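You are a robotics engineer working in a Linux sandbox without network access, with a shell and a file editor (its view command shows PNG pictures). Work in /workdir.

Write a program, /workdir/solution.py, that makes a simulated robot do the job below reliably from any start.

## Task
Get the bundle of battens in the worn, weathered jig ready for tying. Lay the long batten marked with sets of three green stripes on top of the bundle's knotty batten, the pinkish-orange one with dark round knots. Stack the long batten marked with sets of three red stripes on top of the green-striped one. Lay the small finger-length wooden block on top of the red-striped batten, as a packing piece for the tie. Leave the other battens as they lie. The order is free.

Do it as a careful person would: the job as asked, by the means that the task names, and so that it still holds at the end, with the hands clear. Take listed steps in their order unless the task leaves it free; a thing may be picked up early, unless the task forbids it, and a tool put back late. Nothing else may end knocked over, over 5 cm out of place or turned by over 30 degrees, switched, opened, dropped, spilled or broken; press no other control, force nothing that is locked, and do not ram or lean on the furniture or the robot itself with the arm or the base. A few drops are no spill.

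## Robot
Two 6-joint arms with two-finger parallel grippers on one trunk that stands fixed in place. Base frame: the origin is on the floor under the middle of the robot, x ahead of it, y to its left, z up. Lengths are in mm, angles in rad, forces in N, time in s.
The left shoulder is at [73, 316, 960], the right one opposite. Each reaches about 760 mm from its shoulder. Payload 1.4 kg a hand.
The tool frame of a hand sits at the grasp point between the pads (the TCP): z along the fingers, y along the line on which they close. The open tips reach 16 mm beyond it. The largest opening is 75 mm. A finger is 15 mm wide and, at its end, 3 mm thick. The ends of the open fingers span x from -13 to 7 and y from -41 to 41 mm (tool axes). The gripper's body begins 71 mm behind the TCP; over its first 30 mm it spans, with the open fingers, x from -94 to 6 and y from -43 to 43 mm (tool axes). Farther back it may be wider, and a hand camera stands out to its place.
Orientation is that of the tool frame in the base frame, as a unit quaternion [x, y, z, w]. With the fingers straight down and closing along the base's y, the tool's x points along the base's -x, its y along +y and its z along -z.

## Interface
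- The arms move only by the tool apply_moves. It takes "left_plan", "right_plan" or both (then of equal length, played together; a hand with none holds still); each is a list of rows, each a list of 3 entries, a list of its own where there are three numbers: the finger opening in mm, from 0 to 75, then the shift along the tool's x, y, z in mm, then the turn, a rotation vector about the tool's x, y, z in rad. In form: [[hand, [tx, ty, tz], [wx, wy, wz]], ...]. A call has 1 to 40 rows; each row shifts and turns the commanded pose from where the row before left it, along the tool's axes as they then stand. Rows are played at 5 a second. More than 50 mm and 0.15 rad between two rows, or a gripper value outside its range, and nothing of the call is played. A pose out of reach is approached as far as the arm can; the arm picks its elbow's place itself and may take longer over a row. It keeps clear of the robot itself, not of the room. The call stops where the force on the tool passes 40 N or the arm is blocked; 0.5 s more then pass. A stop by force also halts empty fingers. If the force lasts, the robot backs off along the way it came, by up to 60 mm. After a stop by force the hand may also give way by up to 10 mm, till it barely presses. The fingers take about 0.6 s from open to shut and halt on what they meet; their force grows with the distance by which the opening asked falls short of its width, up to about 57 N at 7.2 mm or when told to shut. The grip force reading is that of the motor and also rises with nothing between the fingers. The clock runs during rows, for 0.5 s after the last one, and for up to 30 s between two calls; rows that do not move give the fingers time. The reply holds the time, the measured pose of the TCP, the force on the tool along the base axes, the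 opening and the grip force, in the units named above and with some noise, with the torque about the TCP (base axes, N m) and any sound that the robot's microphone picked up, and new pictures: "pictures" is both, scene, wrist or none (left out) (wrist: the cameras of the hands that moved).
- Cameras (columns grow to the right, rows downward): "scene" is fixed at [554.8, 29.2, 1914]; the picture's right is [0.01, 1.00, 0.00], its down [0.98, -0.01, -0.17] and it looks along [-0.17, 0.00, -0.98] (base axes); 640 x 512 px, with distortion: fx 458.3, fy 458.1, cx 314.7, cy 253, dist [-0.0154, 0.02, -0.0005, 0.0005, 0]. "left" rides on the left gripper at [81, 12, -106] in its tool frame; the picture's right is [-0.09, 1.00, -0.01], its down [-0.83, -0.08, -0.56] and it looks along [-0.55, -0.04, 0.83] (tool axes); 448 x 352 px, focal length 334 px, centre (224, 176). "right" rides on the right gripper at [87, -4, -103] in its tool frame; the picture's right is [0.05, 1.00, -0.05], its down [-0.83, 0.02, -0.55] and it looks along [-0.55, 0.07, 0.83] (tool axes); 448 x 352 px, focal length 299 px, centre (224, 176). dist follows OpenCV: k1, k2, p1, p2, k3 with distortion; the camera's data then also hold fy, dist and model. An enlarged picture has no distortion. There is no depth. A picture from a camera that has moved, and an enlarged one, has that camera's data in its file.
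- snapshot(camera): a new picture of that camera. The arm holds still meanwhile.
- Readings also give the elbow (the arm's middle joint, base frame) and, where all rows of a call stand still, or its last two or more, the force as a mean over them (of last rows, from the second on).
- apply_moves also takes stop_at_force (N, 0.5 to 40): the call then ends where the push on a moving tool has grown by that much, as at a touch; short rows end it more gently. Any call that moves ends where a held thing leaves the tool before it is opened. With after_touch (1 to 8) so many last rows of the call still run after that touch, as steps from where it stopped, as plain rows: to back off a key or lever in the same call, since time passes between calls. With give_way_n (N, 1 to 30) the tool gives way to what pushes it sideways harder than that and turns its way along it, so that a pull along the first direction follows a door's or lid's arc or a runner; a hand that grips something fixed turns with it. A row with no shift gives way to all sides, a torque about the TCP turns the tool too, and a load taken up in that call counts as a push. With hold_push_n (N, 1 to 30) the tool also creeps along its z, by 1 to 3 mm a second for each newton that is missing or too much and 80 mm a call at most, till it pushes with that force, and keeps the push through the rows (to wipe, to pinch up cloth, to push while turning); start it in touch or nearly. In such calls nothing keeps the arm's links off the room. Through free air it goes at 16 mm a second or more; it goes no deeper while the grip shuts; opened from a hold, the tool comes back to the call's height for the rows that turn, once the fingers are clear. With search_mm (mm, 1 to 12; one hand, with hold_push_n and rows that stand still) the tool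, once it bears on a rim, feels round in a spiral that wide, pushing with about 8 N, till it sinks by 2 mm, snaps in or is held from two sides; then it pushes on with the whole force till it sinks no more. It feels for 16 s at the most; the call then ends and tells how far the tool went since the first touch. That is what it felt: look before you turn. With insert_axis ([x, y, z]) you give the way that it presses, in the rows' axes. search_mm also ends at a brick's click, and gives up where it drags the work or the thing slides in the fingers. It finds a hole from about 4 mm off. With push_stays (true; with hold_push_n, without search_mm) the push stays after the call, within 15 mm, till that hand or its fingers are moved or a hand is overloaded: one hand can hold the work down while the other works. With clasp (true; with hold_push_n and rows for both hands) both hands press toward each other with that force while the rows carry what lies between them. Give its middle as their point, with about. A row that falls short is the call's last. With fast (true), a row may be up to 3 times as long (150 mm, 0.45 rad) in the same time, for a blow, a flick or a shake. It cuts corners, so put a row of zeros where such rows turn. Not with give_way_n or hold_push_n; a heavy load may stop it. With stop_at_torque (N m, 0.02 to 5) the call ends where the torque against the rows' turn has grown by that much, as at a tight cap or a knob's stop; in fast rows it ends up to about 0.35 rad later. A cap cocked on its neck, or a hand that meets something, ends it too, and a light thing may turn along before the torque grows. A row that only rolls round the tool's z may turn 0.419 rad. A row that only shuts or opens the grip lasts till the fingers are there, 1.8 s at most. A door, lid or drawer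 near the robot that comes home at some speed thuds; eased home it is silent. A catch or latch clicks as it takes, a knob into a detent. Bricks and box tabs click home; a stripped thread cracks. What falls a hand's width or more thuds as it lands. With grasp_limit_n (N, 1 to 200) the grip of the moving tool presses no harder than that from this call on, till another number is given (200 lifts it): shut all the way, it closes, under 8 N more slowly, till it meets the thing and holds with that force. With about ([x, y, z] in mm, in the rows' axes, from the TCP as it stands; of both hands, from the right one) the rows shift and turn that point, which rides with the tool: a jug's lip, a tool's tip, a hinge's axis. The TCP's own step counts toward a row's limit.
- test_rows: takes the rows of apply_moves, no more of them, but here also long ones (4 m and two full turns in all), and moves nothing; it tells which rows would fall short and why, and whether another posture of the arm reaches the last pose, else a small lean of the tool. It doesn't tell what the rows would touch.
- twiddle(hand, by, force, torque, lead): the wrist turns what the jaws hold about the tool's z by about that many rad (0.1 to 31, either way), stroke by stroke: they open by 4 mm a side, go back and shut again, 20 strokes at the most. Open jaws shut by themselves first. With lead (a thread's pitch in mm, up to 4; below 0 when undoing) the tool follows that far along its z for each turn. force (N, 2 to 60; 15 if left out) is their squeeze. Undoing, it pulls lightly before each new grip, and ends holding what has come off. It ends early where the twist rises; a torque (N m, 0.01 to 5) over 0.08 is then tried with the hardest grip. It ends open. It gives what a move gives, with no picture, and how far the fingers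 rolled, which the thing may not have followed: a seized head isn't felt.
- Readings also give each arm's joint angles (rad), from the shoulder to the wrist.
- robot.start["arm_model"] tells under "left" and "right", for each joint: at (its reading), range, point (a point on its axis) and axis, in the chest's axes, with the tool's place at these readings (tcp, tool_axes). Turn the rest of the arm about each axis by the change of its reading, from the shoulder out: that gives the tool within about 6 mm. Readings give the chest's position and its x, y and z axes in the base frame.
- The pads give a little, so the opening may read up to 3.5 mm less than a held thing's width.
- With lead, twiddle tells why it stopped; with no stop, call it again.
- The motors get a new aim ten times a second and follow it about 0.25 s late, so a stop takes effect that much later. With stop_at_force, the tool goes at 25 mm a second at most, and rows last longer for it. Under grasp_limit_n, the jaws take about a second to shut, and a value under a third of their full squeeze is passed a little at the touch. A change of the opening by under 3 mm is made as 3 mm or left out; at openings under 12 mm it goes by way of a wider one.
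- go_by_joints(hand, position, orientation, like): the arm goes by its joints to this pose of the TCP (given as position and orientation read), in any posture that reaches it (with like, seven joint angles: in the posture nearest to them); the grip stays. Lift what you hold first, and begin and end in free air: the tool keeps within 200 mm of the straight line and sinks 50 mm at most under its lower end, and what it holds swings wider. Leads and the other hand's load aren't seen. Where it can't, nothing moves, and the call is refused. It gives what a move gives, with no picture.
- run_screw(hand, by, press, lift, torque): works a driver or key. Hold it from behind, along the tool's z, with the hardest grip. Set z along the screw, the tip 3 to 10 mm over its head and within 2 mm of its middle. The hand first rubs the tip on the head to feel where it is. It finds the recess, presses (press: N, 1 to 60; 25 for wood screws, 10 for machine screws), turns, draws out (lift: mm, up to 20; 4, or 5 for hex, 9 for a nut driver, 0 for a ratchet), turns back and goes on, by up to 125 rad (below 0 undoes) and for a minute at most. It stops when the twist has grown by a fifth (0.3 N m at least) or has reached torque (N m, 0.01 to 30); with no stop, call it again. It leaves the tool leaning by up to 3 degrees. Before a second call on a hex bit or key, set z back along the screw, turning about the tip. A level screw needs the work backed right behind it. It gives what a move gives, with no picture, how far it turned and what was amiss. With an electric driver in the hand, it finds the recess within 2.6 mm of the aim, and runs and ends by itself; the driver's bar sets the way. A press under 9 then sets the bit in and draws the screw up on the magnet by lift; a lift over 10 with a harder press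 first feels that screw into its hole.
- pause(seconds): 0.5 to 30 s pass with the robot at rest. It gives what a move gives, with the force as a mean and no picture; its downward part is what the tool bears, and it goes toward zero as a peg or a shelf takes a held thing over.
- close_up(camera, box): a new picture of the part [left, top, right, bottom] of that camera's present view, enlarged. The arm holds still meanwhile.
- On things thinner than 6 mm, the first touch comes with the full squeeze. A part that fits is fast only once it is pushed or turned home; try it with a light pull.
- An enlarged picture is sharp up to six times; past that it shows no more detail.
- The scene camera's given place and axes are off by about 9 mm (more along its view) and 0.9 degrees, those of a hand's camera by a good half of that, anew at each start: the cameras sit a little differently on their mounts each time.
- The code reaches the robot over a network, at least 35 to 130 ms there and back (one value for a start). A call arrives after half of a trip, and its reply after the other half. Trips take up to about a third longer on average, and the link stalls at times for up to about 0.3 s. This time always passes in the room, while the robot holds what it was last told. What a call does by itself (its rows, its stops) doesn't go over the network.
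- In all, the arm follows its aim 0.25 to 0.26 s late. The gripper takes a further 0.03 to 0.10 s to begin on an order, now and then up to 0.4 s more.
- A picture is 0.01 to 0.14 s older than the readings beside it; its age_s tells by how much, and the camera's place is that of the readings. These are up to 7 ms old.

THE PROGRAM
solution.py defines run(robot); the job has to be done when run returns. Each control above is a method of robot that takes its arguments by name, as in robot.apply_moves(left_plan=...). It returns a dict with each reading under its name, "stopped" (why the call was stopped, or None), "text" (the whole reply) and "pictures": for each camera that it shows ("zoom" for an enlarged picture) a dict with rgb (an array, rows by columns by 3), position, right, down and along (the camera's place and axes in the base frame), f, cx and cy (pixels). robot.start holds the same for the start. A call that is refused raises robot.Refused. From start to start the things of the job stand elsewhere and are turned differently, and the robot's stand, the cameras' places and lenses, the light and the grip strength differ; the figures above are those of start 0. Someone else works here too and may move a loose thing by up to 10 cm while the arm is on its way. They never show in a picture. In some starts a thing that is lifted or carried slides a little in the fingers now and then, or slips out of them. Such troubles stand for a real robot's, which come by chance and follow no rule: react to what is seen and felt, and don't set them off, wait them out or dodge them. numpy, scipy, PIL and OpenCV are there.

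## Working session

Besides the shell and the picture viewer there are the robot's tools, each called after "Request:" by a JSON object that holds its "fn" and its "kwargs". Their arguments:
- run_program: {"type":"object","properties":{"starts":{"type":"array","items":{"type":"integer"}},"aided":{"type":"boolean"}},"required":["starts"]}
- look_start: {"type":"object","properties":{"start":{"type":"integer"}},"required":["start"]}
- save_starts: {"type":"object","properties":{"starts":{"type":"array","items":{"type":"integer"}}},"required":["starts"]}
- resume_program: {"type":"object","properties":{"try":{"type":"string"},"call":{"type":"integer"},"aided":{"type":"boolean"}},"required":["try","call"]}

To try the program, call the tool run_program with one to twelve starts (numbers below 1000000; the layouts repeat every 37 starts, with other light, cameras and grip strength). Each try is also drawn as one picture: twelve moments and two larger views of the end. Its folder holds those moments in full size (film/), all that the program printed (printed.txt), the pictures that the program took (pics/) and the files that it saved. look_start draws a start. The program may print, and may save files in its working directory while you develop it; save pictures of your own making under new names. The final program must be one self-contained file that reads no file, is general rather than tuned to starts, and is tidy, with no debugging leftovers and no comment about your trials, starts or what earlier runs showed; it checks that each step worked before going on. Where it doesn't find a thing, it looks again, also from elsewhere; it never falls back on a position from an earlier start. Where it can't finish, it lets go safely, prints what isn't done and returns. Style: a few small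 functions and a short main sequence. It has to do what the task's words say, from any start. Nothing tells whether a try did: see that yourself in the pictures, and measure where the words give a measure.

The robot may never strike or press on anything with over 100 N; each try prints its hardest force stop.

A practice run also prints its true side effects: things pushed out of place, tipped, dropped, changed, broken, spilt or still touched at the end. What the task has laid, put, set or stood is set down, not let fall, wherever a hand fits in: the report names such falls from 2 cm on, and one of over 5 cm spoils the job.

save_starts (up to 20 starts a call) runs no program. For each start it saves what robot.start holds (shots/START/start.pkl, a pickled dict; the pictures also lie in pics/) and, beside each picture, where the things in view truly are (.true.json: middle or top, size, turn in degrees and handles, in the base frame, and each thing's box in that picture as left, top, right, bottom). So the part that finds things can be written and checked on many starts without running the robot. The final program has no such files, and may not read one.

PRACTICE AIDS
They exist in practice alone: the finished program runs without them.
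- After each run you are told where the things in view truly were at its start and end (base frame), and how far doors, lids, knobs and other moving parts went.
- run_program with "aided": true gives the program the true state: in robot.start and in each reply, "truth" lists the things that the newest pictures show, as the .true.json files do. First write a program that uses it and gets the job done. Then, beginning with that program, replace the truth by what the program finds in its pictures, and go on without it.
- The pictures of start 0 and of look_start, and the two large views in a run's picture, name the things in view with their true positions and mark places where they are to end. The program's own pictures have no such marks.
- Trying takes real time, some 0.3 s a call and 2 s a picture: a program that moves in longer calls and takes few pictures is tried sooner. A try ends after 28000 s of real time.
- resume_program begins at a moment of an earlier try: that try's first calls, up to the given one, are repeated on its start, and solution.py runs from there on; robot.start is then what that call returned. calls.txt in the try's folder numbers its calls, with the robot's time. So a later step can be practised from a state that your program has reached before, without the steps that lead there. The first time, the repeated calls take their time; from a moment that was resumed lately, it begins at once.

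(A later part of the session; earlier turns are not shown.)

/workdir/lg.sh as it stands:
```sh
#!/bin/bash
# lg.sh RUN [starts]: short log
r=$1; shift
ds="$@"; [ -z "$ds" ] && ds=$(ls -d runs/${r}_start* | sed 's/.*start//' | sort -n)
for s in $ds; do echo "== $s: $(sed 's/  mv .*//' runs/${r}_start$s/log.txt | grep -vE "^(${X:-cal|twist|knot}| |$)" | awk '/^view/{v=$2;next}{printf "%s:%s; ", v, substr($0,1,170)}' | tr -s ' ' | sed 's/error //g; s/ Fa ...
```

Request:
{"fn": "run_program", "kwargs": {"starts": [42,72,55,66]}}

```text
start 42: the program ran to its end; ended at 199 s after 139 calls; force stops 0; side effects: none; picture: runs/039_start42/film.png
truly, at the start (base frame, mm): green-marked batten middle [546.0, 392.0, 883.0], turned -90.0 degrees; knotty batten middle [478.0, 379.0, 861.0], turned -91.0 degrees; red-marked batten middle [606.0, 383.0, 839.0], turned -90.0 degrees; short batten end middle [545.0, -254.0, 779.0], turned 24.0 degrees; wooden batten middle [478.0, 383.0, 839.0], turned -91.0 degrees; wooden batten middle [511.0, 382.0, 861.0], turned -91.0 degrees; wooden batten middle [511.0, 379.0, 839.0], turned -91.0 degrees; wooden batten middle [543.0, 393.0, 861.0], turned -91.0 degrees; wooden batten middle [543.0, 375.0, 839.0], turned -91.0 degrees
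truly, at the end (base frame, mm): green-marked batten middle [546.0, 392.0, 883.0], turned -90.0 degrees; knotty batten middle [478.0, 379.0, 861.0], turned -91.0 degrees; red-marked batten middle [606.0, 383.0, 839.0], turned -90.0 degrees; short batten end middle [546.0, -273.0, 779.0], turned 27.0 degrees; wooden batten middle [478.0, 383.0, 839.0], turned -91.0 degrees; wooden batten middle [511.0, 382.0, 861.0], turned -91.0 degrees; wooden batten middle [511.0, 379.0, 839.0], turned -91.0 degrees; wooden batten middle [543.0, 393.0, 861.0], turned -91.0 degrees; wooden batten middle [543.0, 375.0, 839.0], turned -91.0 degrees

start 72: the program ran to its end; ended at 110 s after 96 calls; force stops 0; side effects: none; picture: runs/039_start72/film.png
truly, at the start (base frame, mm): green-marked batten middle [565.0, 368.0, 887.0], turned -96.0 degrees; knotty batten middle [495.0, 362.0, 865.0], turned -97.0 degrees; red-marked batten middle [697.0, 378.0, 843.0], turned -101.0 degrees; short batten end middle [418.0, -215.0, 783.0], turned 42.0 degrees; wooden batten middle [496.0, 366.0, 843.0], turned -97.0 degrees; wooden batten middle [528.0, 362.0, 865.0], turned -97.0 degrees; wooden batten middle [528.0, 359.0, 843.0], turned -97.0 degrees; wooden batten middle [562.0, 370.0, 865.0], turned -97.0 degrees; wooden batten middle [560.0, 351.0, 843.0], turned -97.0 degrees
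truly, at the end (base frame, mm): green-marked batten middle [565.0, 368.0, 887.0], turned -96.0 degrees; knotty batten middle [495.0, 362.0, 865.0], turned -97.0 degrees; red-marked batten middle [697.0, 378.0, 843.0], turned -101.0 degrees; short batten end middle [424.0, -373.0, 783.0], turned 89.0 degrees; wooden batten middle [496.0, 366.0, 843.0], turned -97.0 degrees; wooden batten middle [528.0, 362.0, 865.0], turned -97.0 degrees; wooden batten middle [528.0, 359.0, 843.0], turned -97.0 degrees; wooden batten middle [562.0, 370.0, 865.0], turned -97.0 degrees

start 55: the program ran to its end; ended at 118 s after 95 calls; force stops 0; side effects: none; picture: runs/039_start55/film.png
truly, at the start (base frame, mm): green-marked batten middle [539.0, 417.0, 878.0], turned -90.0 degrees; knotty batten middle [471.0, 404.0, 856.0], turned -91.0 degrees; red-marked batten middle [630.0, 445.0, 834.0], turned -90.0 degrees; short batten end middle [426.0, -171.0, 774.0], turned -130.0 degrees; wooden batten middle [471.0, 408.0, 834.0], turned -91.0 degrees; wooden batten middle [503.0, 407.0, 856.0], turned -91.0 degrees; wooden batten middle [503.0, 404.0, 834.0], turned -91.0 degrees; wooden batten middle [536.0, 418.0, 856.0], turned -91.0 degrees; wooden batten middle [536.0, 400.0, 834.0], turned -91.0 degrees
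truly, at the end (base frame, mm): green-marked batten middle [539.0, 417.0, 878.0], turned -90.0 degrees; knotty batten middle [471.0, 404.0, 856.0], turned -91.0 degrees; red-marked batten middle [630.0, 445.0, 834.0], turned -90.0 degrees; short batten end middle [455.0, -344.0, 774.0], turned -89.0 degrees; wooden batten middle [471.0, 408.0, 834.0], turned -91.0 degrees; wooden batten middle [503.0, 407.0, 856.0], turned -91.0 degrees; wooden batten middle [503.0, 404.0, 834.0], turned -91.0 degrees; wooden batten middle [536.0, 418.0, 856.0], turned -91.0 degrees; wooden batten middle [536.0, 400.0, 834.0], turned -91.0 degrees

start 66: the program ran to its end; ended at 101 s after 91 calls; force stops 0; side effects: none; picture: runs/039_start66/film.png
truly, at the start (base frame, mm): green-marked batten middle [503.0, 357.0, 890.0], turned -92.0 degrees; knotty batten middle [434.0, 347.0, 868.0], turned -93.0 degrees; red-marked batten middle [563.0, 346.0, 846.0], turned -92.0 degrees; short batten end middle [504.0, -332.0, 786.0], turned -129.0 degrees; wooden batten middle [434.0, 351.0, 846.0], turned -93.0 degrees; wooden batten middle [467.0, 349.0, 868.0], turned -93.0 degrees; wooden batten middle [500.0, 359.0, 868.0], turned -93.0 degrees; wooden batten middle [500.0, 340.0, 846.0], turned -93.0 degrees
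truly, at the end (base frame, mm): green-marked batten middle [503.0, 357.0, 890.0], turned -92.0 degrees; knotty batten middle [434.0, 347.0, 868.0], turned -93.0 degrees; red-marked batten middle [563.0, 346.0, 846.0], turned -92.0 degrees; short batten end middle [436.0, -424.0, 786.0], turned -130.0 degrees; wooden batten middle [434.0, 351.0, 846.0], turned -93.0 degrees; wooden batten middle [467.0, 349.0, 868.0], turned -93.0 degrees; wooden batten middle [467.0, 346.0, 846.0], turned -93.0 degrees; wooden batten middle [500.0, 359.0, 868.0], turned -93.0 degrees; wooden batten middle [500.0, 340.0, 846.0], turned -93.0 degrees
```

```bash
cd /workdir && X='cal|knot|gaps|twist|way75 \[ ?-?0\.|error' N=1200 ./lg.sh 039; for s in 42 55; do grep -m1 -A16 '^way0' runs/039_start$s/log.txt | cut -c1-170; done
```

```text
== 42: 34:block [-28. 72.] 113.0 82; 34:way0 [150. -22.] 5.5 12 25 [-20. 52. 32.] hlp [-75. -72. -45.] low 19.0; 37:block [-18.8 70.4] 113.0 83; 38:block [-22.8 72.1] 113.0 82; 38:way0 [145. -23.] 4.5 15 0 [-15. 53. 32.] hlp [-75. -72. -45.] low 19.0; 41:block [-10.3 71.8] 114.0 81; 42:block [-14.4 74. ] 113.0 82; 42:way0 [136. -74.] 3.0 16 0 [-6. 54. 32.] hlp [-90. -60. -15.] low 50.0; 
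== 55: 33:block [-64.2 -36.8] 135.0 74; 33:way0 [194. 67.] 0.3 16 50 [-64. -37. 32.] hlp [-180. -24. -0.] low 72.0; 36:block [96.7 0.6] 2.0 78; 37:block [93.2 -0.8] 2.0 79; 37:way58.0 [0. 0.] 0.0 21 0 [93. -1. 7.] hlp [ 2. -0. -15.] low 49.0; 
== 66: 34:block [ 15.1 105.2] 143.0 82; 34:way0 [115. -75.] 0.1 19 0 [ 15. 105. 32.] hlp [165. -0. 15.] low 74.0; 37:block [111.9 43.8] 141.0 81; 37:way58.0 [0. 0.] 0.0 25 0 [112. 44. 7.] hlp [-39. -0. -15.] low 49.0; 
== 72: 33:block [-71. -15.5] 135.0 67; 33:way0 [191. 55.] 1.3 18 75 [-61. -25. 32.] hlp [-180. -36. -0.] low 67.0; 36:block [82.2 12.9] 6.0 81; 37:block [81.5 11.4] 5.0 80; 37:way58.0 [0. 0.] 0.5 29 0 [81. 11. 7.] hlp [ 5. 0. -28.] low 44.0; 
way0 [150. -22.] 5.5 12 25 [-20.  52.  32.] hlp [-75. -72. -45.] low 19.0
  mv follow<draw_out<_run | r [ 501. -322.  808.] e[1.8 1.  3.6] r[-0.9 -0.5  0.3] t[0. 0. 0.] ln72 g0.0
  mv follow<draw_out<_run | r [ 502. -297.  808.] e[-3.2  0.3 -5.4] r[0.7 0.7 0.2] t[0. 0. 0.] ln72 g0.0
  mv shift<settle<draw_out | r [ 502. -297.  808.] e[-2.8  0.3 -2.1] r[ 0.3  0.6 -0. ] t[ 2. -0.  4.] ln72 g0.0
  mv follow<draw_out<_run | r [ 525. -260.  798.] e[ 2.  -1.   9.8] r[-0.6 -1.   0.2] t[ 2. -0.  4.] ln72 g0.0
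  mv shift<settle<draw_out | r [ 525. -260.  798.] e[ 2.  -0.7  4. ] r[-0.1 -0.7 -0.1] t[ 1.  0. -3.] ln72 g0.0
  mv shift<settle<draw_out | r [ 525. -260.  798.] e[-0.6 -0.2  0.6] r[-0.1  0.2  0. ] t[-1.  1. -6.] ln72 g0.0
view 35 right
  mv follow<draw_out<_run | r [ 525. -260.  788.] e[-1.2 -0.4  0.8] r[-0.1  0.5  0. ] t[-1.  1. -6.] ln72 g0.0
  mv follow<draw_out<_run | r [ 524. -310.  788.] e[ 0.7  3.2 -1.3] r[-0.3  0.1 -0.1] t[-1.  1. -6.] ln72 g0.0
  mv follow<draw_out<_run | r [ 502. -410.  788.] e[1.4 9.  1.8] r[-0.   0.8  0.7] t[-1.  1. -6.] ln72 g0.0
view 36 right
  mv rise<withdraw<draw_out | r [ 489. -431.  794.] e[1.5 0.3 6.3] r[ 0.3 -0.7 -0.2] t[0. 0. 0.] ln72 g0.0
  mv rise<withdraw<draw_out | r [ 489. -431.  804.] e[ 0.3  1.4 -1.4] r[ 0.7 -0.  -0.2] t[0. 0. 0.] ln72 g0.0
  mv withdraw<draw_out<_run | r [ 492. -390.  946.] e[-1.3 -0.2 -2.3] r[0.1 0.5 0.1] t[0. 0. 0.] ln0 g0.0
  mv inspect_block<<genexpr><first_found | r [ 492. -390.  946.] e[-1.  -0.  -2.5] r[0.1 0.5 0.1] t[0. 0. 0.] ln0 g0.0
way75 [0. 0.] 4.0 72 0 [122.   2.  79.] hlp [-90.  -0. -20.] low 119.0
way0 [194.  67.] 0.3 16 50 [-64. -37.  32.] hlp [-180.  -24.   -0.] low 72.0
  mv follow<draw_out<_run | r [ 384. -235.  842.] e[-0.1  0.  -1.8] r[0.  0.7 0.2] t[0. 0. 0.] ln24 g0.0
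  mv follow<draw_out<_run | r [ 387. -185.  842.] e[-0.3  0.6 -0.3] r[ 0.2 -0.2 -0.3] t[0. 0. 0.] ln24 g0.0
  mv follow<draw_out<_run | r [ 405. -186.  801.] e[-3.2  1.  -1.1] r[-0.2  0.6 -0.3] t[0. 0. 0.] ln24 g0.0
  mv shift<settle<draw_out | r [ 405. -186.  801.] e[1.3 1.2 1.1] r[ 0.  -0.4  0. ] t[ 2. -1.  1.] ln24 g0.0
view 34 right
  mv follow<draw_out<_run | r [ 405. -186.  791.] e[-7.4 -1.6 -4.5] r[-0.5  1.5  0.1] t[ 2. -1.  1.] ln24 g0.0
  mv follow<draw_out<_run | r [ 400. -280.  791.] e[-3.8  3.3 -4.7] r[0.5 0.9 0.4] t[ 2. -1.  1.] ln24 g0.0
  mv follow<draw_out<_run | r [ 461. -383.  791.] e[-6.6  4.9 -4.9] r[0.5 1.  0.1] t[ 2. -1.  1.] ln24 g0.0
view 35 right
  mv rise<withdraw<draw_out | r [ 426. -382.  874.] e[-1.2  2.1 -7.7] r[-0.2  0.9 -0.2] t[0. 0. 0.] ln24 g0.0
  mv rise<withdraw<draw_out | r [ 426. -382.  944.] e[-1.3  2.4 -7. ] r[-0.2  0.9 -0.2] t[0. 0. 0.] ln24 g0.0
  mv withdraw<draw_out<_run | r [ 452. -364.  949.] e[-1.2  1.5  0. ] r[ 0.1 -0.2 -0.7] t[0. 0. 0.] ln0 g0.0
  mv inspect_block<<genexpr><first_found | r [ 452. -364.  949.] e[-1.2  1.4  0. ] r[ 0.1 -0.2 -0.7] t[0. 0. 0.] ln0 g0.0
way75 [0. 0.] 4.0 81 0 [130. -17.  79.] hlp [-90.   0. -20.] low 119.0
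  mv follow<inspect_block<<genexpr> | r [ 398. -380.  891.] e[ 0.5  1.9 -1.4] r[ 0.1  1.  -0.2] t[0. 0. 0.] ln0 g74.9
  mv follow<inspect_block<<genexpr> | r [ 398. -380.  891.] e[ 0.5  1.9 -1.4] r[ 0.1  1.  -0.2] t[0. 0. 0.] ln0 g74.9
```

```bash
cd /workdir && ls && wc -l src/*.py && cat src/a_head.py src/b_arm.py
```

```text
build.sh
cam.py
dump.py
ed.py
ev.py
kin.py
lay.py
lg.sh
lib0.py
marks.py
mont.py
obs.pkl
pics
runs
shots
solution.py
src
src_019
src_033
src_035
src_038
st.py
start0
sub.py
t.py
t1.py
t2.py
t3.py
t4.py
t5.py
t_lean.py
t_scene.py
tb0.py
tb1.py
tb2.py
tb3.py
tb4.py
tb5.py
tb6.py
tb7.py
tb8.py
tb9.py
tf.py
tm.py
tm2.py
tm3.py
tm4.py
tm5.py
tm6.py
   73 src/a_head.py
  210 src/b_arm.py
  100 src/c_see.py
  205 src/d_batten.py
  297 src/e_block.py
   30 src/f_main.py
   34 src/z_dev.py
  949 total
"""Stack the green- and the red-striped batten on the knotty one, and lay the block on top.

Each hand measures with its own camera what it is about to touch, so the errors of its readings cancel.
A line is a pair of points on the middle of a batten's top, one as each hand (left, right) measures it.
"""
import contextlib
import functools
import itertools

import cv2
import numpy as np
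from scipy import ndimage, optimize
from scipy.spatial.transform import Rotation

AHEAD, LEFT, UP = np.eye(3)
WIDTH, THICK, BLOCK_LENGTH = 32.0, 22.0, 84.0  # battens and block have the same section
STRIPE_PITCH, SET_SPACING, SET_TO_END = 15.6, 525.0, 145.0  # stripe to stripe, set to set, on to the bundle's end
BATTEN_WEIGHT, DRAG_FORCE = 5.0, 3.0
BLOCK_OPENING = 58.0
GRIP_DEPTH = 15.0  # fingertips below the top of what they hold
PITCH = -15.0  # of the hands at work, camera down
TIP, WRIST = np.array([[0.0, 0.0, 16.0], [-44.0, 0.0, -200.0]])  # in the tool frame
TRUNK = 200.0, 480.0  # ahead and aside; a wrist within this would meet the robot's body
AXES = "right", "down", "along"
STIFFNESS = np.array([80, 80, np.inf, 80, 10, 10, 10]) * 1e3  # of the joints, N mm / rad
TRIM_LIMIT = np.array([10, 10, 15, 0.025, 0.025, 0.025])
TRAVEL_HEIGHT = 995.0  # about the highest that the fingertips get while pointing down
RETREAT = 90.0  # how far the fingers go in and out along themselves
ATTEMPTS = 6


class Failed(Exception):
    """A step did not work."""


def unit(vector):
    return vector / np.linalg.norm(vector)


def turned(vector, degrees):
    return Rotation.from_euler("z", degrees, degrees=True).apply(vector)


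def nudged(pose, change):
    """A pose (point, rotation) after a shift and a turn, given as six numbers."""
    return pose[0] + change[:3], Rotation.from_rotvec(change[3:]) * pose[1]


def between(start, end, count):
    """Points and rotations from one pose to another in so many steps, with the wrist going straight."""
    turns = start[1] * Rotation.from_rotvec(np.linspace(0, (start[1].inv() * end[1]).as_rotvec(), count + 1))
    wrists = np.linspace(*(point + turn.apply(WRIST) for point, turn in (start, end)), count + 1)
    return wrists - turns.apply(WRIST), turns


def axes_of(line):
    """Level directions of a line: along it to the robot's right, and across it away from the robot."""
    along = unit((line[1] - line[0]) * [1, 1, 0])
    return along, np.cross(UP, along)


def tool_frame(heading, lean=0.0, pitch=0.0):
    """Fingers down with the camera toward heading, then leant sideways and pitched (camera up), in degrees."""
    upright = Rotation.from_matrix(np.c_[heading, np.cross(heading, UP), -UP])
    return upright * Rotation.from_euler("XY", [lean, pitch], degrees=True)


def tilts_of(turn):
    """Lean and pitch of a tool frame, in degrees."""
    x, y, z = turn.inv().apply(UP)
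    return np.degrees([np.arcsin(-y), np.arctan2(x, -z)])


# ---------------------------------------------------------------- arms

class Hand:
    """One arm. Its poses are those of the fingertips: (point, rotation)."""

    def __init__(self, robot, side):
        self.robot, self.side = robot, side
        self.outward = LEFT if side == "left" else -LEFT
        self.model = {key: np.array(value) for key, value in robot.start["arm_model"][side].items()}
        self.offsets = np.zeros(7)  # true joint angles beyond the readings
        self.lens = np.zeros(3)  # true place of the camera beyond the given one, tool axes
        self.opening = 75.0
        self.read(robot.start)
        self.resync()

    def read(self, reply):
        tcp = np.array(reply[f"{self.side}_position"])
        turn = Rotation.from_quat(reply[f"{self.side}_orientation"])
        self.reading, self.gap = (tcp, turn), reply[f"{self.side}_opening"]
        self.jacobian = self.forward(np.array(reply[f"{self.side}_joint angles"]))[2]
        tcp, self.turn = nudged(self.reading, self.jacobian @ self.offsets)
        self.tip = tcp + self.turn.apply(TIP)

    def resync(self):
        """Go on from where the arm is read to be."""
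        self.commanded, self.goal = self.reading, (self.tip, self.turn)
        self.relax()

    def relax(self):
        self.load = 0.0  # weight that the commands allow for
        self.trim = np.zeros(6)  # shift and turn that cancel the tracking error

    def holds(self):
        return self.opening == 0 and self.gap > THICK / 2

    def forward(self, joints):
        """TCP, orientation and Jacobian at these joint angles."""
        turn, shift, axes, points = np.eye(3), np.array(self.robot.start["chest position"]), [], []
        for axis, point, angle in zip(self.model["axis"], self.model["point"], joints - self.model["at"]):
            axes.append(turn @ axis)
            points.append(turn @ point + shift)
            turn = turn @ cv2.Rodrigues(axis * angle)[0]
            shift = points[-1] - turn @ point
        tcp = turn @ self.model["tcp"] + shift
        return tcp, Rotation.from_matrix(turn @ self.model["tool_axes"].T), np.c_[np.cross(axes, tcp - points), axes].T

    def command_for(self, point, turn, slack=0.5):
        """The TCP pose to command so that the sagging arm comes to this pose; None if it is out of reach by slack."""
        point, turn = nudged((point, turn), self.trim)
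        tcp = point - turn.apply(TIP)
        wrist = tcp + turn.apply(WRIST)
        if wrist[0] < TRUNK[0] - slack and abs(wrist[1]) < TRUNK[1]:
            return None
        margin = np.array([0.05, 0.05, 0, 0.25, 0.02, 0.05, 0.04])
        low, high = self.model["range"].T + self.offsets
        joints = np.array([0, 0.6, 0, 1.5, 1, 1.57, 0])
        for allowed in [0.5] * 24 + [slack]:
            got, got_turn, jacobian = self.forward(joints)
            error = np.r_[tcp - got, 200 * (turn * got_turn.inv()).as_rotvec()]
            if np.linalg.norm(error) < allowed:
                return self.forward(joints - self.offsets + jacobian[2] * self.load / STIFFNESS)[:2]
            jacobian[3:] *= 200
            step = jacobian.T @ np.linalg.solve(jacobian @ jacobian.T + 30 * np.eye(6), error)
            joints += step / max(1, 2 * np.abs(step).max())
            joints = np.clip(joints, low + margin, high - margin)
        return None

    def rows_to(self, command, count):
        """Rows that lead to a TCP pose, which becomes the commanded one."""
        points, turns = between(self.commanded, command, count)
        self.commanded = command
        spin = (turns[0].inv() * turns[1]).as_rotvec()
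        return [[self.opening, step.tolist(), spin.tolist()] for step in turns[:-1].inv().apply(np.diff(points, axis=0))]

    def shoot(self):
        """A new picture of this hand's camera, with the readings that go with it."""
        picture = self.robot.snapshot(camera=self.side)["pictures"][self.side]
        return dict(picture, reading=self.reading, jacobian=self.jacobian)

    def view(self, shot=None):
        """That picture or a new one, with the camera's place corrected."""
        shot = shot or self.shoot()
        tcp, turn = nudged(shot["reading"], shot["jacobian"] @ self.offsets)
        fix = turn * shot["reading"][1].inv()
        position = tcp + fix.apply(shot["position"] - shot["reading"][0]) + turn.apply(self.lens)
        return dict(shot, position=position, **{axis: fix.apply(shot[axis]) for axis in AXES})


def move(goals, opening=None, speed=40.0):
    """Move hands together in straight lines to their goals {hand: pose}, at speed mm a row."""
    commands = {hand: hand.command_for(*pose, slack=20) for hand, pose in goals.items()}
    if None in commands.values():
        raise Failed("a place is out of reach")
    count = max(np.linalg.norm(tcp - hand.commanded[0]) + 280 * (turn * hand.commanded[1].inv()).magnitude()
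                for hand, (tcp, turn) in commands.items()) // speed + 1
    plans = {}
    for hand, command in commands.items():
        hand.goal, hand.opening = goals[hand], hand.opening if opening is None else float(opening)
        rest = [[hand.opening, [0, 0, 0], [0, 0, 0]]]
        plans[f"{hand.side}_plan"] = hand.rows_to(command, min(int(count), 39)) + rest
    try:
        reply = hand.robot.apply_moves(**plans)
    except hand.robot.Refused as refusal:
        reply = dict(hand.robot.pause(seconds=0.5), stopped=str(refusal))
    print(*[l for l in reply["text"].splitlines() if not l.startswith(("time_s", "left_", "right_", "chest", "stops so")) and "joints allow" not in l], end="")  # DBG
    for hand in goals:
        hand.read(reply)
    missed = max(np.linalg.norm(hand.tip - hand.goal[0]) for hand in goals)
    if reply["stopped"] or "short by" in reply["text"] and missed > 20:
        for hand in goals:
            hand.resync()
        raise Failed(f"a move was stopped: {reply['stopped'] or 'it fell short'}")


def shift(hands, offset=0.0, **how):
    """Move hands by an offset from their last goals."""
    move({hand: (hand.goal[0] + offset, hand.goal[1]) for hand in hands}, **how)


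def settle(hands, tolerance, rounds=5):
    """Trim the commands until the readings are at the goals; the way that the fingers close counts most."""
    for _ in range(rounds):
        errors = np.array([np.r_[h.goal[0] - h.tip, (h.goal[1] * h.turn.inv()).as_rotvec()] for h in hands])
        if np.linalg.norm(hands[0].turn.inv().apply(errors[:, :3]) * [0.3, 1, 0.5], axis=1).max() < tolerance:
            return
        if sum(hand.holds() for hand in hands) == 2:  # hands on one batten can only roll it, together
            errors[:, 3:] = errors[:, 3:].mean(0) * LEFT
        for hand, error in zip(hands, errors):
            hand.trim = np.clip(hand.trim + 0.7 * error, -TRIM_LIMIT, TRIM_LIMIT)
        shift(hands, speed=2)
    if max(np.linalg.norm(hand.goal[0] - hand.tip) for hand in hands) > 10:
        raise Failed("a hand is held up")


def frame_for(hands, points, heading, pitch=PITCH):
    """The tool frame for points on or over a batten: leant, or else skewed, until there is some reach to spare."""
    for skew, lean in itertools.product(range(0, 25, 6), sorted(range(-34, 60, 2), key=abs)):
        turn = tool_frame(turned(heading, skew), lean, pitch)
        spares = 8 * (AHEAD + UP), turn.apply(20 * UP), -8 * AHEAD
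        if all(hand.command_for(point + spare, turn) for spare in spares for hand, point in zip(hands, points)):
            return turn
    raise Failed("a place is out of reach")


def reach(hands, points, heading, pitch=PITCH, turn=None, **how):
    """Bring the fingertips to points on or over a batten."""
    turn = frame_for(hands, points, heading, pitch) if turn is None else turn
    move({hand: (point, turn) for hand, point in zip(hands, points)}, **how)


def rise(hand, height=TRAVEL_HEIGHT):
    """Draw a hand back along its fingers and then up, as far as it gets toward this height."""
    for way in (-RETREAT * hand.turn.apply(UP), 250 * UP):
        for point in np.linspace(hand.goal[0] + way, hand.goal[0], 25, endpoint=False):
            if point[2] < height and hand.command_for(point, hand.goal[1]):
                move({hand: (point, hand.goal[1])})
                break


def stand_by(hands, ahead=330, aside=350):
    turn = tool_frame(-AHEAD, 0, PITCH)
    move({hand: (ahead * AHEAD + aside * hand.outward + TRAVEL_HEIGHT * UP, turn) for hand in hands})


def park(hands):
    """Take the hands up and aside, out of the scene camera's view of the work."""
    let_go(hands)
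    for hand in hands:
        hand.relax()
        rise(hand)
    stand_by(hands)
    stand_by(hands, 170, 520)
    for hand in hands:
        if np.linalg.norm(hand.tip - hand.goal[0]) > 8:
            print('resync', hand.side, hand.tip - hand.goal[0])  # DBG
            hand.resync()


def check_hold(hands):
    if not all(hand.holds() for hand in hands):
        raise Failed("the fingers do not hold it")


def grip(hands):
    shift(hands, opening=0)
    check_hold(hands)


def set_down(hands):
    """Lower what the hands hold by the last millimetres, until they press lightly, and open them."""
    for hand in hands:
        hand.load = -1.0
    shift(hands, -7 * UP, speed=4)
    shift(hands, opening=min(max(hand.gap for hand in hands) + 14, 75))
    for hand in hands:
        hand.relax()


def let_go(hands):
    """After a mishap: lower whatever is still held until it rests on something, and open the hands."""
    holding = sinking = [hand for hand in hands if hand.holds()]
    with contextlib.suppress(Failed):
        while sinking:
            heights = {hand: hand.tip[2] for hand in sinking}
            shift(sinking, -25 * UP, speed=5)
            sinking = [hand for hand in sinking if hand.tip[2] < heights[hand] - 8]
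    if holding:
        move({hand: (hand.tip, hand.turn) for hand in holding}, opening=60)
```

```bash
cd /workdir && cat src/c_see.py src/d_batten.py
```

```text
# ---------------------------------------------------------------- pictures

def project(view, points):
    """Pixels (column, row) of points in the base frame."""
    offset = points - view["position"]
    depth = np.maximum(offset @ view["along"], 1.0)
    plane = np.stack([offset @ view["right"], offset @ view["down"]], -1) / depth[..., None]
    radius2 = np.minimum((plane ** 2).sum(-1, keepdims=True), 2.0)
    k1, k2 = view.get("dist", (0, 0))[:2]
    return view["f"] * plane * (1 + k1 * radius2 + k2 * radius2 ** 2) + [view["cx"], view["cy"]]


def top_view(view, origin, along, us, vs):
    """Log colours of the level plane through origin: columns at us along, rows at vs across."""
    points = origin + us[None, :, None] * along + vs[:, None, None] * np.cross(UP, along)
    colours = np.log(view["rgb"].astype(np.float32) + 8)
    return cv2.remap(colours, project(view, points).astype(np.float32), None, cv2.INTER_LINEAR)


def paint(colours, colour):
    """How far each pixel tends to green or to red."""
    return (colours[..., 1] - colours[..., 0]) * (1 if colour == "green" else -1)


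def find_stripes(view, colour, near, along, span):
    """Where a set of three stripes shows on the level of near, within span of it; None if none does."""
    u, v = np.meshgrid(np.arange(-30, 31, 2), np.arange(-8, 9, 2)) / np.array(STRIPE_PITCH)
    pattern = np.float32(sum(np.exp(-((u - k) / 0.25) ** 2 - (v / 0.75) ** 4) for k in (-1, 0, 1)))
    pattern -= pattern.mean()
    best, spot = 0.78, None
    for scale in 1.08 ** np.arange(-6, 8):
        steps = np.arange(-span - 30, span + 31, 2 * scale)
        plane = paint(top_view(view, near, along, steps, steps), colour)
        likeness = cv2.matchTemplate(plane, pattern, cv2.TM_CCOEFF_NORMED)
        strength = cv2.matchTemplate(plane, pattern / (pattern ** 2).sum(), cv2.TM_CCORR)
        _, score, _, (column, row) = cv2.minMaxLoc(likeness * (strength > 0.15))
        if score > best:
            best, spot = score, near + steps[column + 15] * along + steps[row + 4] * np.cross(UP, along)
    return spot


def range_stripes(view, colour, spot, along):
    """The true middle of the set that shows at spot: its distance follows from the stripes' spacing."""
    us = np.arange(-34, 34.1, 0.25)
    for _ in range(3):
        profile = paint(top_view(view, spot, along, us, np.arange(-8, 9.0)), colour).mean(0)
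        above = np.maximum(profile - np.percentile(profile, [10, 95]).mean(), 0)
        labels, count = ndimage.label(above)
        stripes = np.argsort(ndimage.sum(above, labels, range(1, count + 1)))[-3:] + 1
        middles = np.sort([np.average(us, weights=above * (labels == k)) for k in stripes])
        if len(middles) < 3 or not 0.7 < (middles[2] - middles[1]) / (middles[1] - middles[0]) < 1.4:
            return None
        ray = spot + (middles[0] + middles[2]) / 2 * along - view["position"]
        spot = view["position"] + ray * 2 * STRIPE_PITCH / (middles[2] - middles[0])
    return spot


def find_edges(view, near, along, span):
    """Middle and direction of the batten whose two top edges run past near, within span to the side."""
    vs = np.arange(-span - WIDTH / 2, span + WIDTH / 2 + 0.1, 0.5)
    apart, fits = int(2 * WIDTH) - 2, []
    for angle in np.arange(-9, 9.1, 0.5):
        direction = turned(along, angle)
        profile = top_view(view, near, direction, np.arange(-110, 25, 2.0), vs).mean(1)
        edge = np.sqrt(np.linalg.norm(ndimage.gaussian_filter1d(profile, 1, axis=0, order=1), axis=1))
        pair = ndimage.gaussian_filter1d(edge[apart:] + edge[:-apart], 1.5)
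        fits.append((pair.max(), near + vs[pair.argmax() + apart // 2] * np.cross(UP, direction), direction))
    return max(fits, key=lambda fit: fit[0])[1:]


def read_stripes(view, colour, near, along):
    """Middle and direction of the batten's top at the stripes that show near a point; None if none do."""
    spot = find_stripes(view, colour, near, along, 130)
    spot = None if spot is None else range_stripes(view, colour, spot, along)
    return None if spot is None else find_edges(view, spot, along, 3)


def find_knot(view, near, along):
    """The clearest dark round knot on bright wood, on the level of near and within a bundle's width of it."""
    us, vs = np.arange(-330, 100, 2.0), np.arange(-90, 91, 2.0)
    plane = cv2.GaussianBlur(top_view(view, near, along, us, vs), (0, 0), 1)
    plain = ndimage.median_filter(plane, (1, 31, 1))
    dark = (plain - plane).mean(-1)
    u, v = np.meshgrid(np.arange(-30, 31, 2), np.arange(-12, 13, 2))
    likeness = cv2.matchTemplate(dark, np.float32(np.exp(-(u / 10) ** 2 - (v / 6) ** 2)), cv2.TM_CCOEFF_NORMED)
    red = plain[..., 0]
    likeness *= ((dark > 0.12) & (red > np.percentile(red, 90) - 0.3))[6:-6, 15:-15]
    _, score, _, (column, row) = cv2.minMaxLoc(likeness)
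    return near + us[column + 15] * along + vs[row + 6] * np.cross(UP, along) if score > 0.87 else None


def find_fingertip(backdrop, guess):
    """Pixel of the end of the dark finger that rises into the bright backdrop near the guess."""
    column, row = np.meshgrid(np.arange(-40, 41), np.arange(-40, 41)) / np.array(4.0)
    finger = cv2.GaussianBlur(np.float32((row < 0) | (np.abs(column) > 2 + 0.5 * row)), (0, 0), 3)
    patch = cv2.resize(cv2.getRectSubPix(backdrop, (81, 81), tuple(guess)), None, fx=4, fy=4)
    corner = cv2.minMaxLoc(cv2.matchTemplate(np.log(patch + 8), finger, cv2.TM_CCOEFF_NORMED))[3]
    return guess + (np.array(corner) + 40.5) / 4 - 40.5


def scene_view(robot, near, span):
    """The scene camera's enlarged picture of the surroundings of a point."""
    scene = robot.start["pictures"]["scene"]
    corners = project(scene, near + span * np.array([[1, 1, 0], [1, -1, 0], [-1, 1, 0], [-1, -1, 0]]))
    size = np.array(scene["rgb"].shape[1::-1])
    low = np.clip(corners.min(0), 0, size - 120)
    box = np.r_[low, np.clip(corners.max(0), low + 120, size)]
    return robot.close_up(camera="scene", box=box.astype(int).tolist())["pictures"]["zoom"]


def search_views(hand, near, span):
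    """Pictures of an area: the scene camera's, then the hand's from one place after another."""
    yield scene_view(hand.robot, near, span)
    for (ahead, pitch), aside in itertools.product(((380, -15), (500, -28)), (0, -0.6, 0.6)):
        pose = np.array([ahead, near[1] + aside * span, TRAVEL_HEIGHT]), tool_frame(-AHEAD, 0, pitch)
        if hand.command_for(*pose):
            move({hand: pose})
            yield hand.view()


def first_found(finds, what):
    """The first of the finds that is not None."""
    for found in finds:
        if found is not None:
            return found
    raise Failed(f"{what} was not found")


# ---------------------------------------------------------------- battens

def hover(hands, points, along, height, pitch=PITCH):
    """Hold open hands over points of a batten, set back so that their cameras see them."""
    offset = height * (UP + np.tan(np.radians(30 - pitch)) * along)
    reach(hands, [point + offset for point in points], along, pitch, opening=75)


def search_batten(hands, colour, level):
    """A rough line through the two sets of stripes that are nearest to the hands."""
    park(hands)
    line, near = [], np.array([500.0, 400.0, level])
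    for hand in hands:
        views = search_views(hand, near, SET_SPACING / 2)
        line.append(first_found((find_stripes(view, colour, near, -LEFT, SET_SPACING / 2) for view in views),
                                f"the {colour}-striped batten"))
        near = line[0] - SET_SPACING * LEFT
    stand_by(hands)
    return np.array(line)


def sight_stripes(hand, colour, near, along):
    """The batten's top at the stripes, its direction and the picture; from here, or else from elsewhere."""
    for aside in (None, 0, 50, -50):
        if aside is not None:
            hover([hand], [near + 40 * along + aside * np.cross(UP, along)], along, 100)
        shot = hand.shoot()
        found = read_stripes(hand.view(shot), colour, near, along)
        if found:
            return *found, shot
    raise Failed(f"the {hand.side} hand does not see the {colour} stripes")


def measure_batten(hands, colour, line, heights):
    """The line through a batten's stripes, looked at from these heights in turn."""
    for height in heights:
        along, _ = axes_of(line)
        hover(hands, line, along, height)
        line = np.array([sight_stripes(hand, colour, point, along)[0] for hand, point in zip(hands, line)])
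    return line


def calibrate_cameras(hands, line):
    """Correct each camera's place by its own fingertips, which show dark against the bundle."""
    along, across = axes_of(line)
    backdrops = []
    for aside in (-75, -50, 20, 45):
        hover(hands, line + aside * across - 50 * along, along, 50)
        views = [hand.view() for hand in hands]
        backdrops.append([view["rgb"][..., 0] for view in views])
    for hand, view, backdrop in zip(hands, views, np.max(backdrops, 0).astype(np.float32)):
        tips = hand.tip + hand.turn.apply([[5, -39.5, 0], [5, 39.5, 0]])
        seen = [find_fingertip(backdrop, guess) for guess in project(view, tips)]
        fit = optimize.least_squares(lambda offset: np.ravel(project(view, tips - offset) - seen), np.zeros(3))
        print('cal', hand.side, hand.turn.inv().apply(fit.x), fit.fun)  # DBG
        if np.abs(fit.fun).max() < 4:
            hand.lens += hand.turn.inv().apply(fit.x)


def outer_stripes(view, pixels):
    """Where the outer stripes of a level set lie, if they show at these two pixels."""
    rays = np.c_[(pixels - [view["cx"], view["cy"]]) / view["f"], [1, 1]] @ [view[axis] for axis in AXES]
    rays /= -rays[:, 2:]
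    return view["position"] + rays * 2 * STRIPE_PITCH / np.linalg.norm(rays[1] - rays[0])


def calibrate_wrists(hands, line):
    """Find the wrists' offsets with which all views of the green batten agree on where it lies."""
    along, _ = axes_of(line)
    sightings = {hand: [] for hand in hands}
    for pitch, height in itertools.product((-PITCH, PITCH), (100, 45)):
        hover(hands, line, along, height, pitch)
        for hand, point in zip(hands, line):
            spot, direction, shot = sight_stripes(hand, "green", point, along)
            sightings[hand].append((shot, project(hand.view(shot), spot + np.outer([-1, 1], STRIPE_PITCH * direction))))

    def misfit(offsets):
        hands[0].offsets[4:], hands[1].offsets[4:] = np.split(offsets, 2)
        ends = np.array([[outer_stripes(hand.view(shot), pixels) for shot, pixels in sightings[hand]] for hand in hands])
        middles = ends.mean((1, 2))
        skews = np.diff(ends, axis=2) @ axes_of(middles)[1]
        return np.r_[np.ravel(ends.mean(2) - middles[:, None]), 2 * skews.ravel(), 20 * offsets]

    offsets = optimize.least_squares(misfit, np.zeros(6), loss="soft_l1").x
    print('twist', np.degrees(offsets), np.abs(misfit(offsets)).max().round(1), misfit(offsets).std().round(1))  # DBG
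    if misfit(offsets).std() > 3:
        misfit(np.zeros(6))
        raise Failed("the views of the green-striped batten do not agree")


def knot_search(hand, point, along):
    """What the hand finds of knots from one place over the bundle after another."""
    for back, aside in itertools.product((-60, 40, 110), (-45, 0, 45)):
        hover([hand], [point + back * along + aside * np.cross(UP, along)], along, 80)
        yield find_knot(hand.view(), point + back * along - THICK * UP, along)


def find_knotty(hands, green):
    """The line of the knotty batten beside the green one's."""
    along, across = axes_of(green)
    knots = np.array([first_found(knot_search(hand, point, along), "a knot") for hand, point in zip(hands, green)])
    print('knots', (knots - green) @ np.c_[along, across])  # DBG
    line = green + np.outer((knots - green) @ across, across) - THICK * UP
    for span in (14, 5):
        hover(hands, line, along, 42)
        line = np.array([find_edges(hand.view(), point, along, span)[0] for hand, point in zip(hands, line)])
        print('knotty', line.ravel())  # DBG
    return line


def take_batten(hands, line):
    """Slide the fingers down on both sides of a batten, no wider open than it needs, and grip."""
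    along, _ = axes_of(line)
    middles = line - THICK / 2 * UP
    turn = frame_for(hands, middles, along)
    pointing, lean = turn.apply(UP), abs(tilts_of(turn)[0])
    sine, cosine = np.sin(np.radians(lean)), np.cos(np.radians(lean))
    reach(hands, middles - (THICK + WIDTH / 2 * sine) * pointing, along, turn=turn, speed=15,
          opening=WIDTH * cosine + THICK * sine + 12)
    settle(hands, 1.5)
    reach(hands, middles + (GRIP_DEPTH - THICK / 2 + max(lean - 18, 0) / 2) * pointing, along, turn=turn, speed=8)
    settle(hands, 2.0)
    grip(hands)


def carry_batten(hands, target):
    """Lift the held batten, carry it over the target line and set it down there."""
    along, _ = axes_of(target)
    start = np.array([hand.tip for hand in hands])
    rest = target + (THICK - GRIP_DEPTH) * UP
    lengthwise = (rest - start) @ along
    rest -= np.outer(lengthwise - lengthwise.mean(), along)
    lift = max((rest - start)[:, 2].mean(), 0) + 18
    for hand, load in zip(hands, (BATTEN_WEIGHT, 0.0)):  # the left hand holds the middle
        hand.relax()
        hand.load = load
    for points, speed, tolerance in ((start + lift * UP, 10, 4), (rest + 18 * UP, 12, 2), (rest + 7 * UP, 4, 0.9)):
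        reach(hands, points, along, speed=speed)
        settle(hands, tolerance)
        check_hold(hands)
    print('twist lean', np.degrees((hands[0].turn.inv() * hands[1].turn).as_rotvec()))  # DBG
    set_down(hands)
    reach(hands, rest - 35 * hands[0].turn.apply(UP), along, speed=10)


def survey(hands):
    """Calibrate the hands and give the line of the knotty batten."""
    green = measure_batten(hands, "green", search_batten(hands, "green", TRAVEL_HEIGHT - 100), (95,))
    calibrate_cameras(hands, green)
    calibrate_wrists(hands, measure_batten(hands, "green", green, (60,)))
    return find_knotty(hands, measure_batten(hands, "green", green, (70, 45)))


def lay_batten(hands, colour, target):
    """Find a batten and lay it on the target line until it is seen to lie there.

    One that the hands must lean far out for does not sit square in them, so it is first laid nearer.
    """
    _, across = axes_of(target)
    line = measure_batten(hands, colour, search_batten(hands, colour, target[:, 2].mean()), (80, 45))
    aim = target.copy()
    for _ in range(ATTEMPTS):
        aside, above = ((line - target - THICK * UP) @ np.c_[across, UP]).T
        print('error', colour, aside, above)  # DBG
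        if np.abs(aside).max() < 3 and np.abs(above).max() < 9:
            return line
        if np.abs(aside).max() < 10:
            aim -= np.outer(aside / 2, across)
        far_out = aside.max() > 160 and tilts_of(frame_for(hands, line, axes_of(line)[0]))[0] > 19
        take_batten(hands, line)
        print('gaps', [hand.gap for hand in hands], far_out)  # DBG
        place = target + 143 * across + np.outer(above, UP) if far_out else aim
        carry_batten(hands, place)
        line = measure_batten(hands, colour, place + THICK * UP, (45,))
    raise Failed(f"the {colour}-striped batten does not lie in its place")
```

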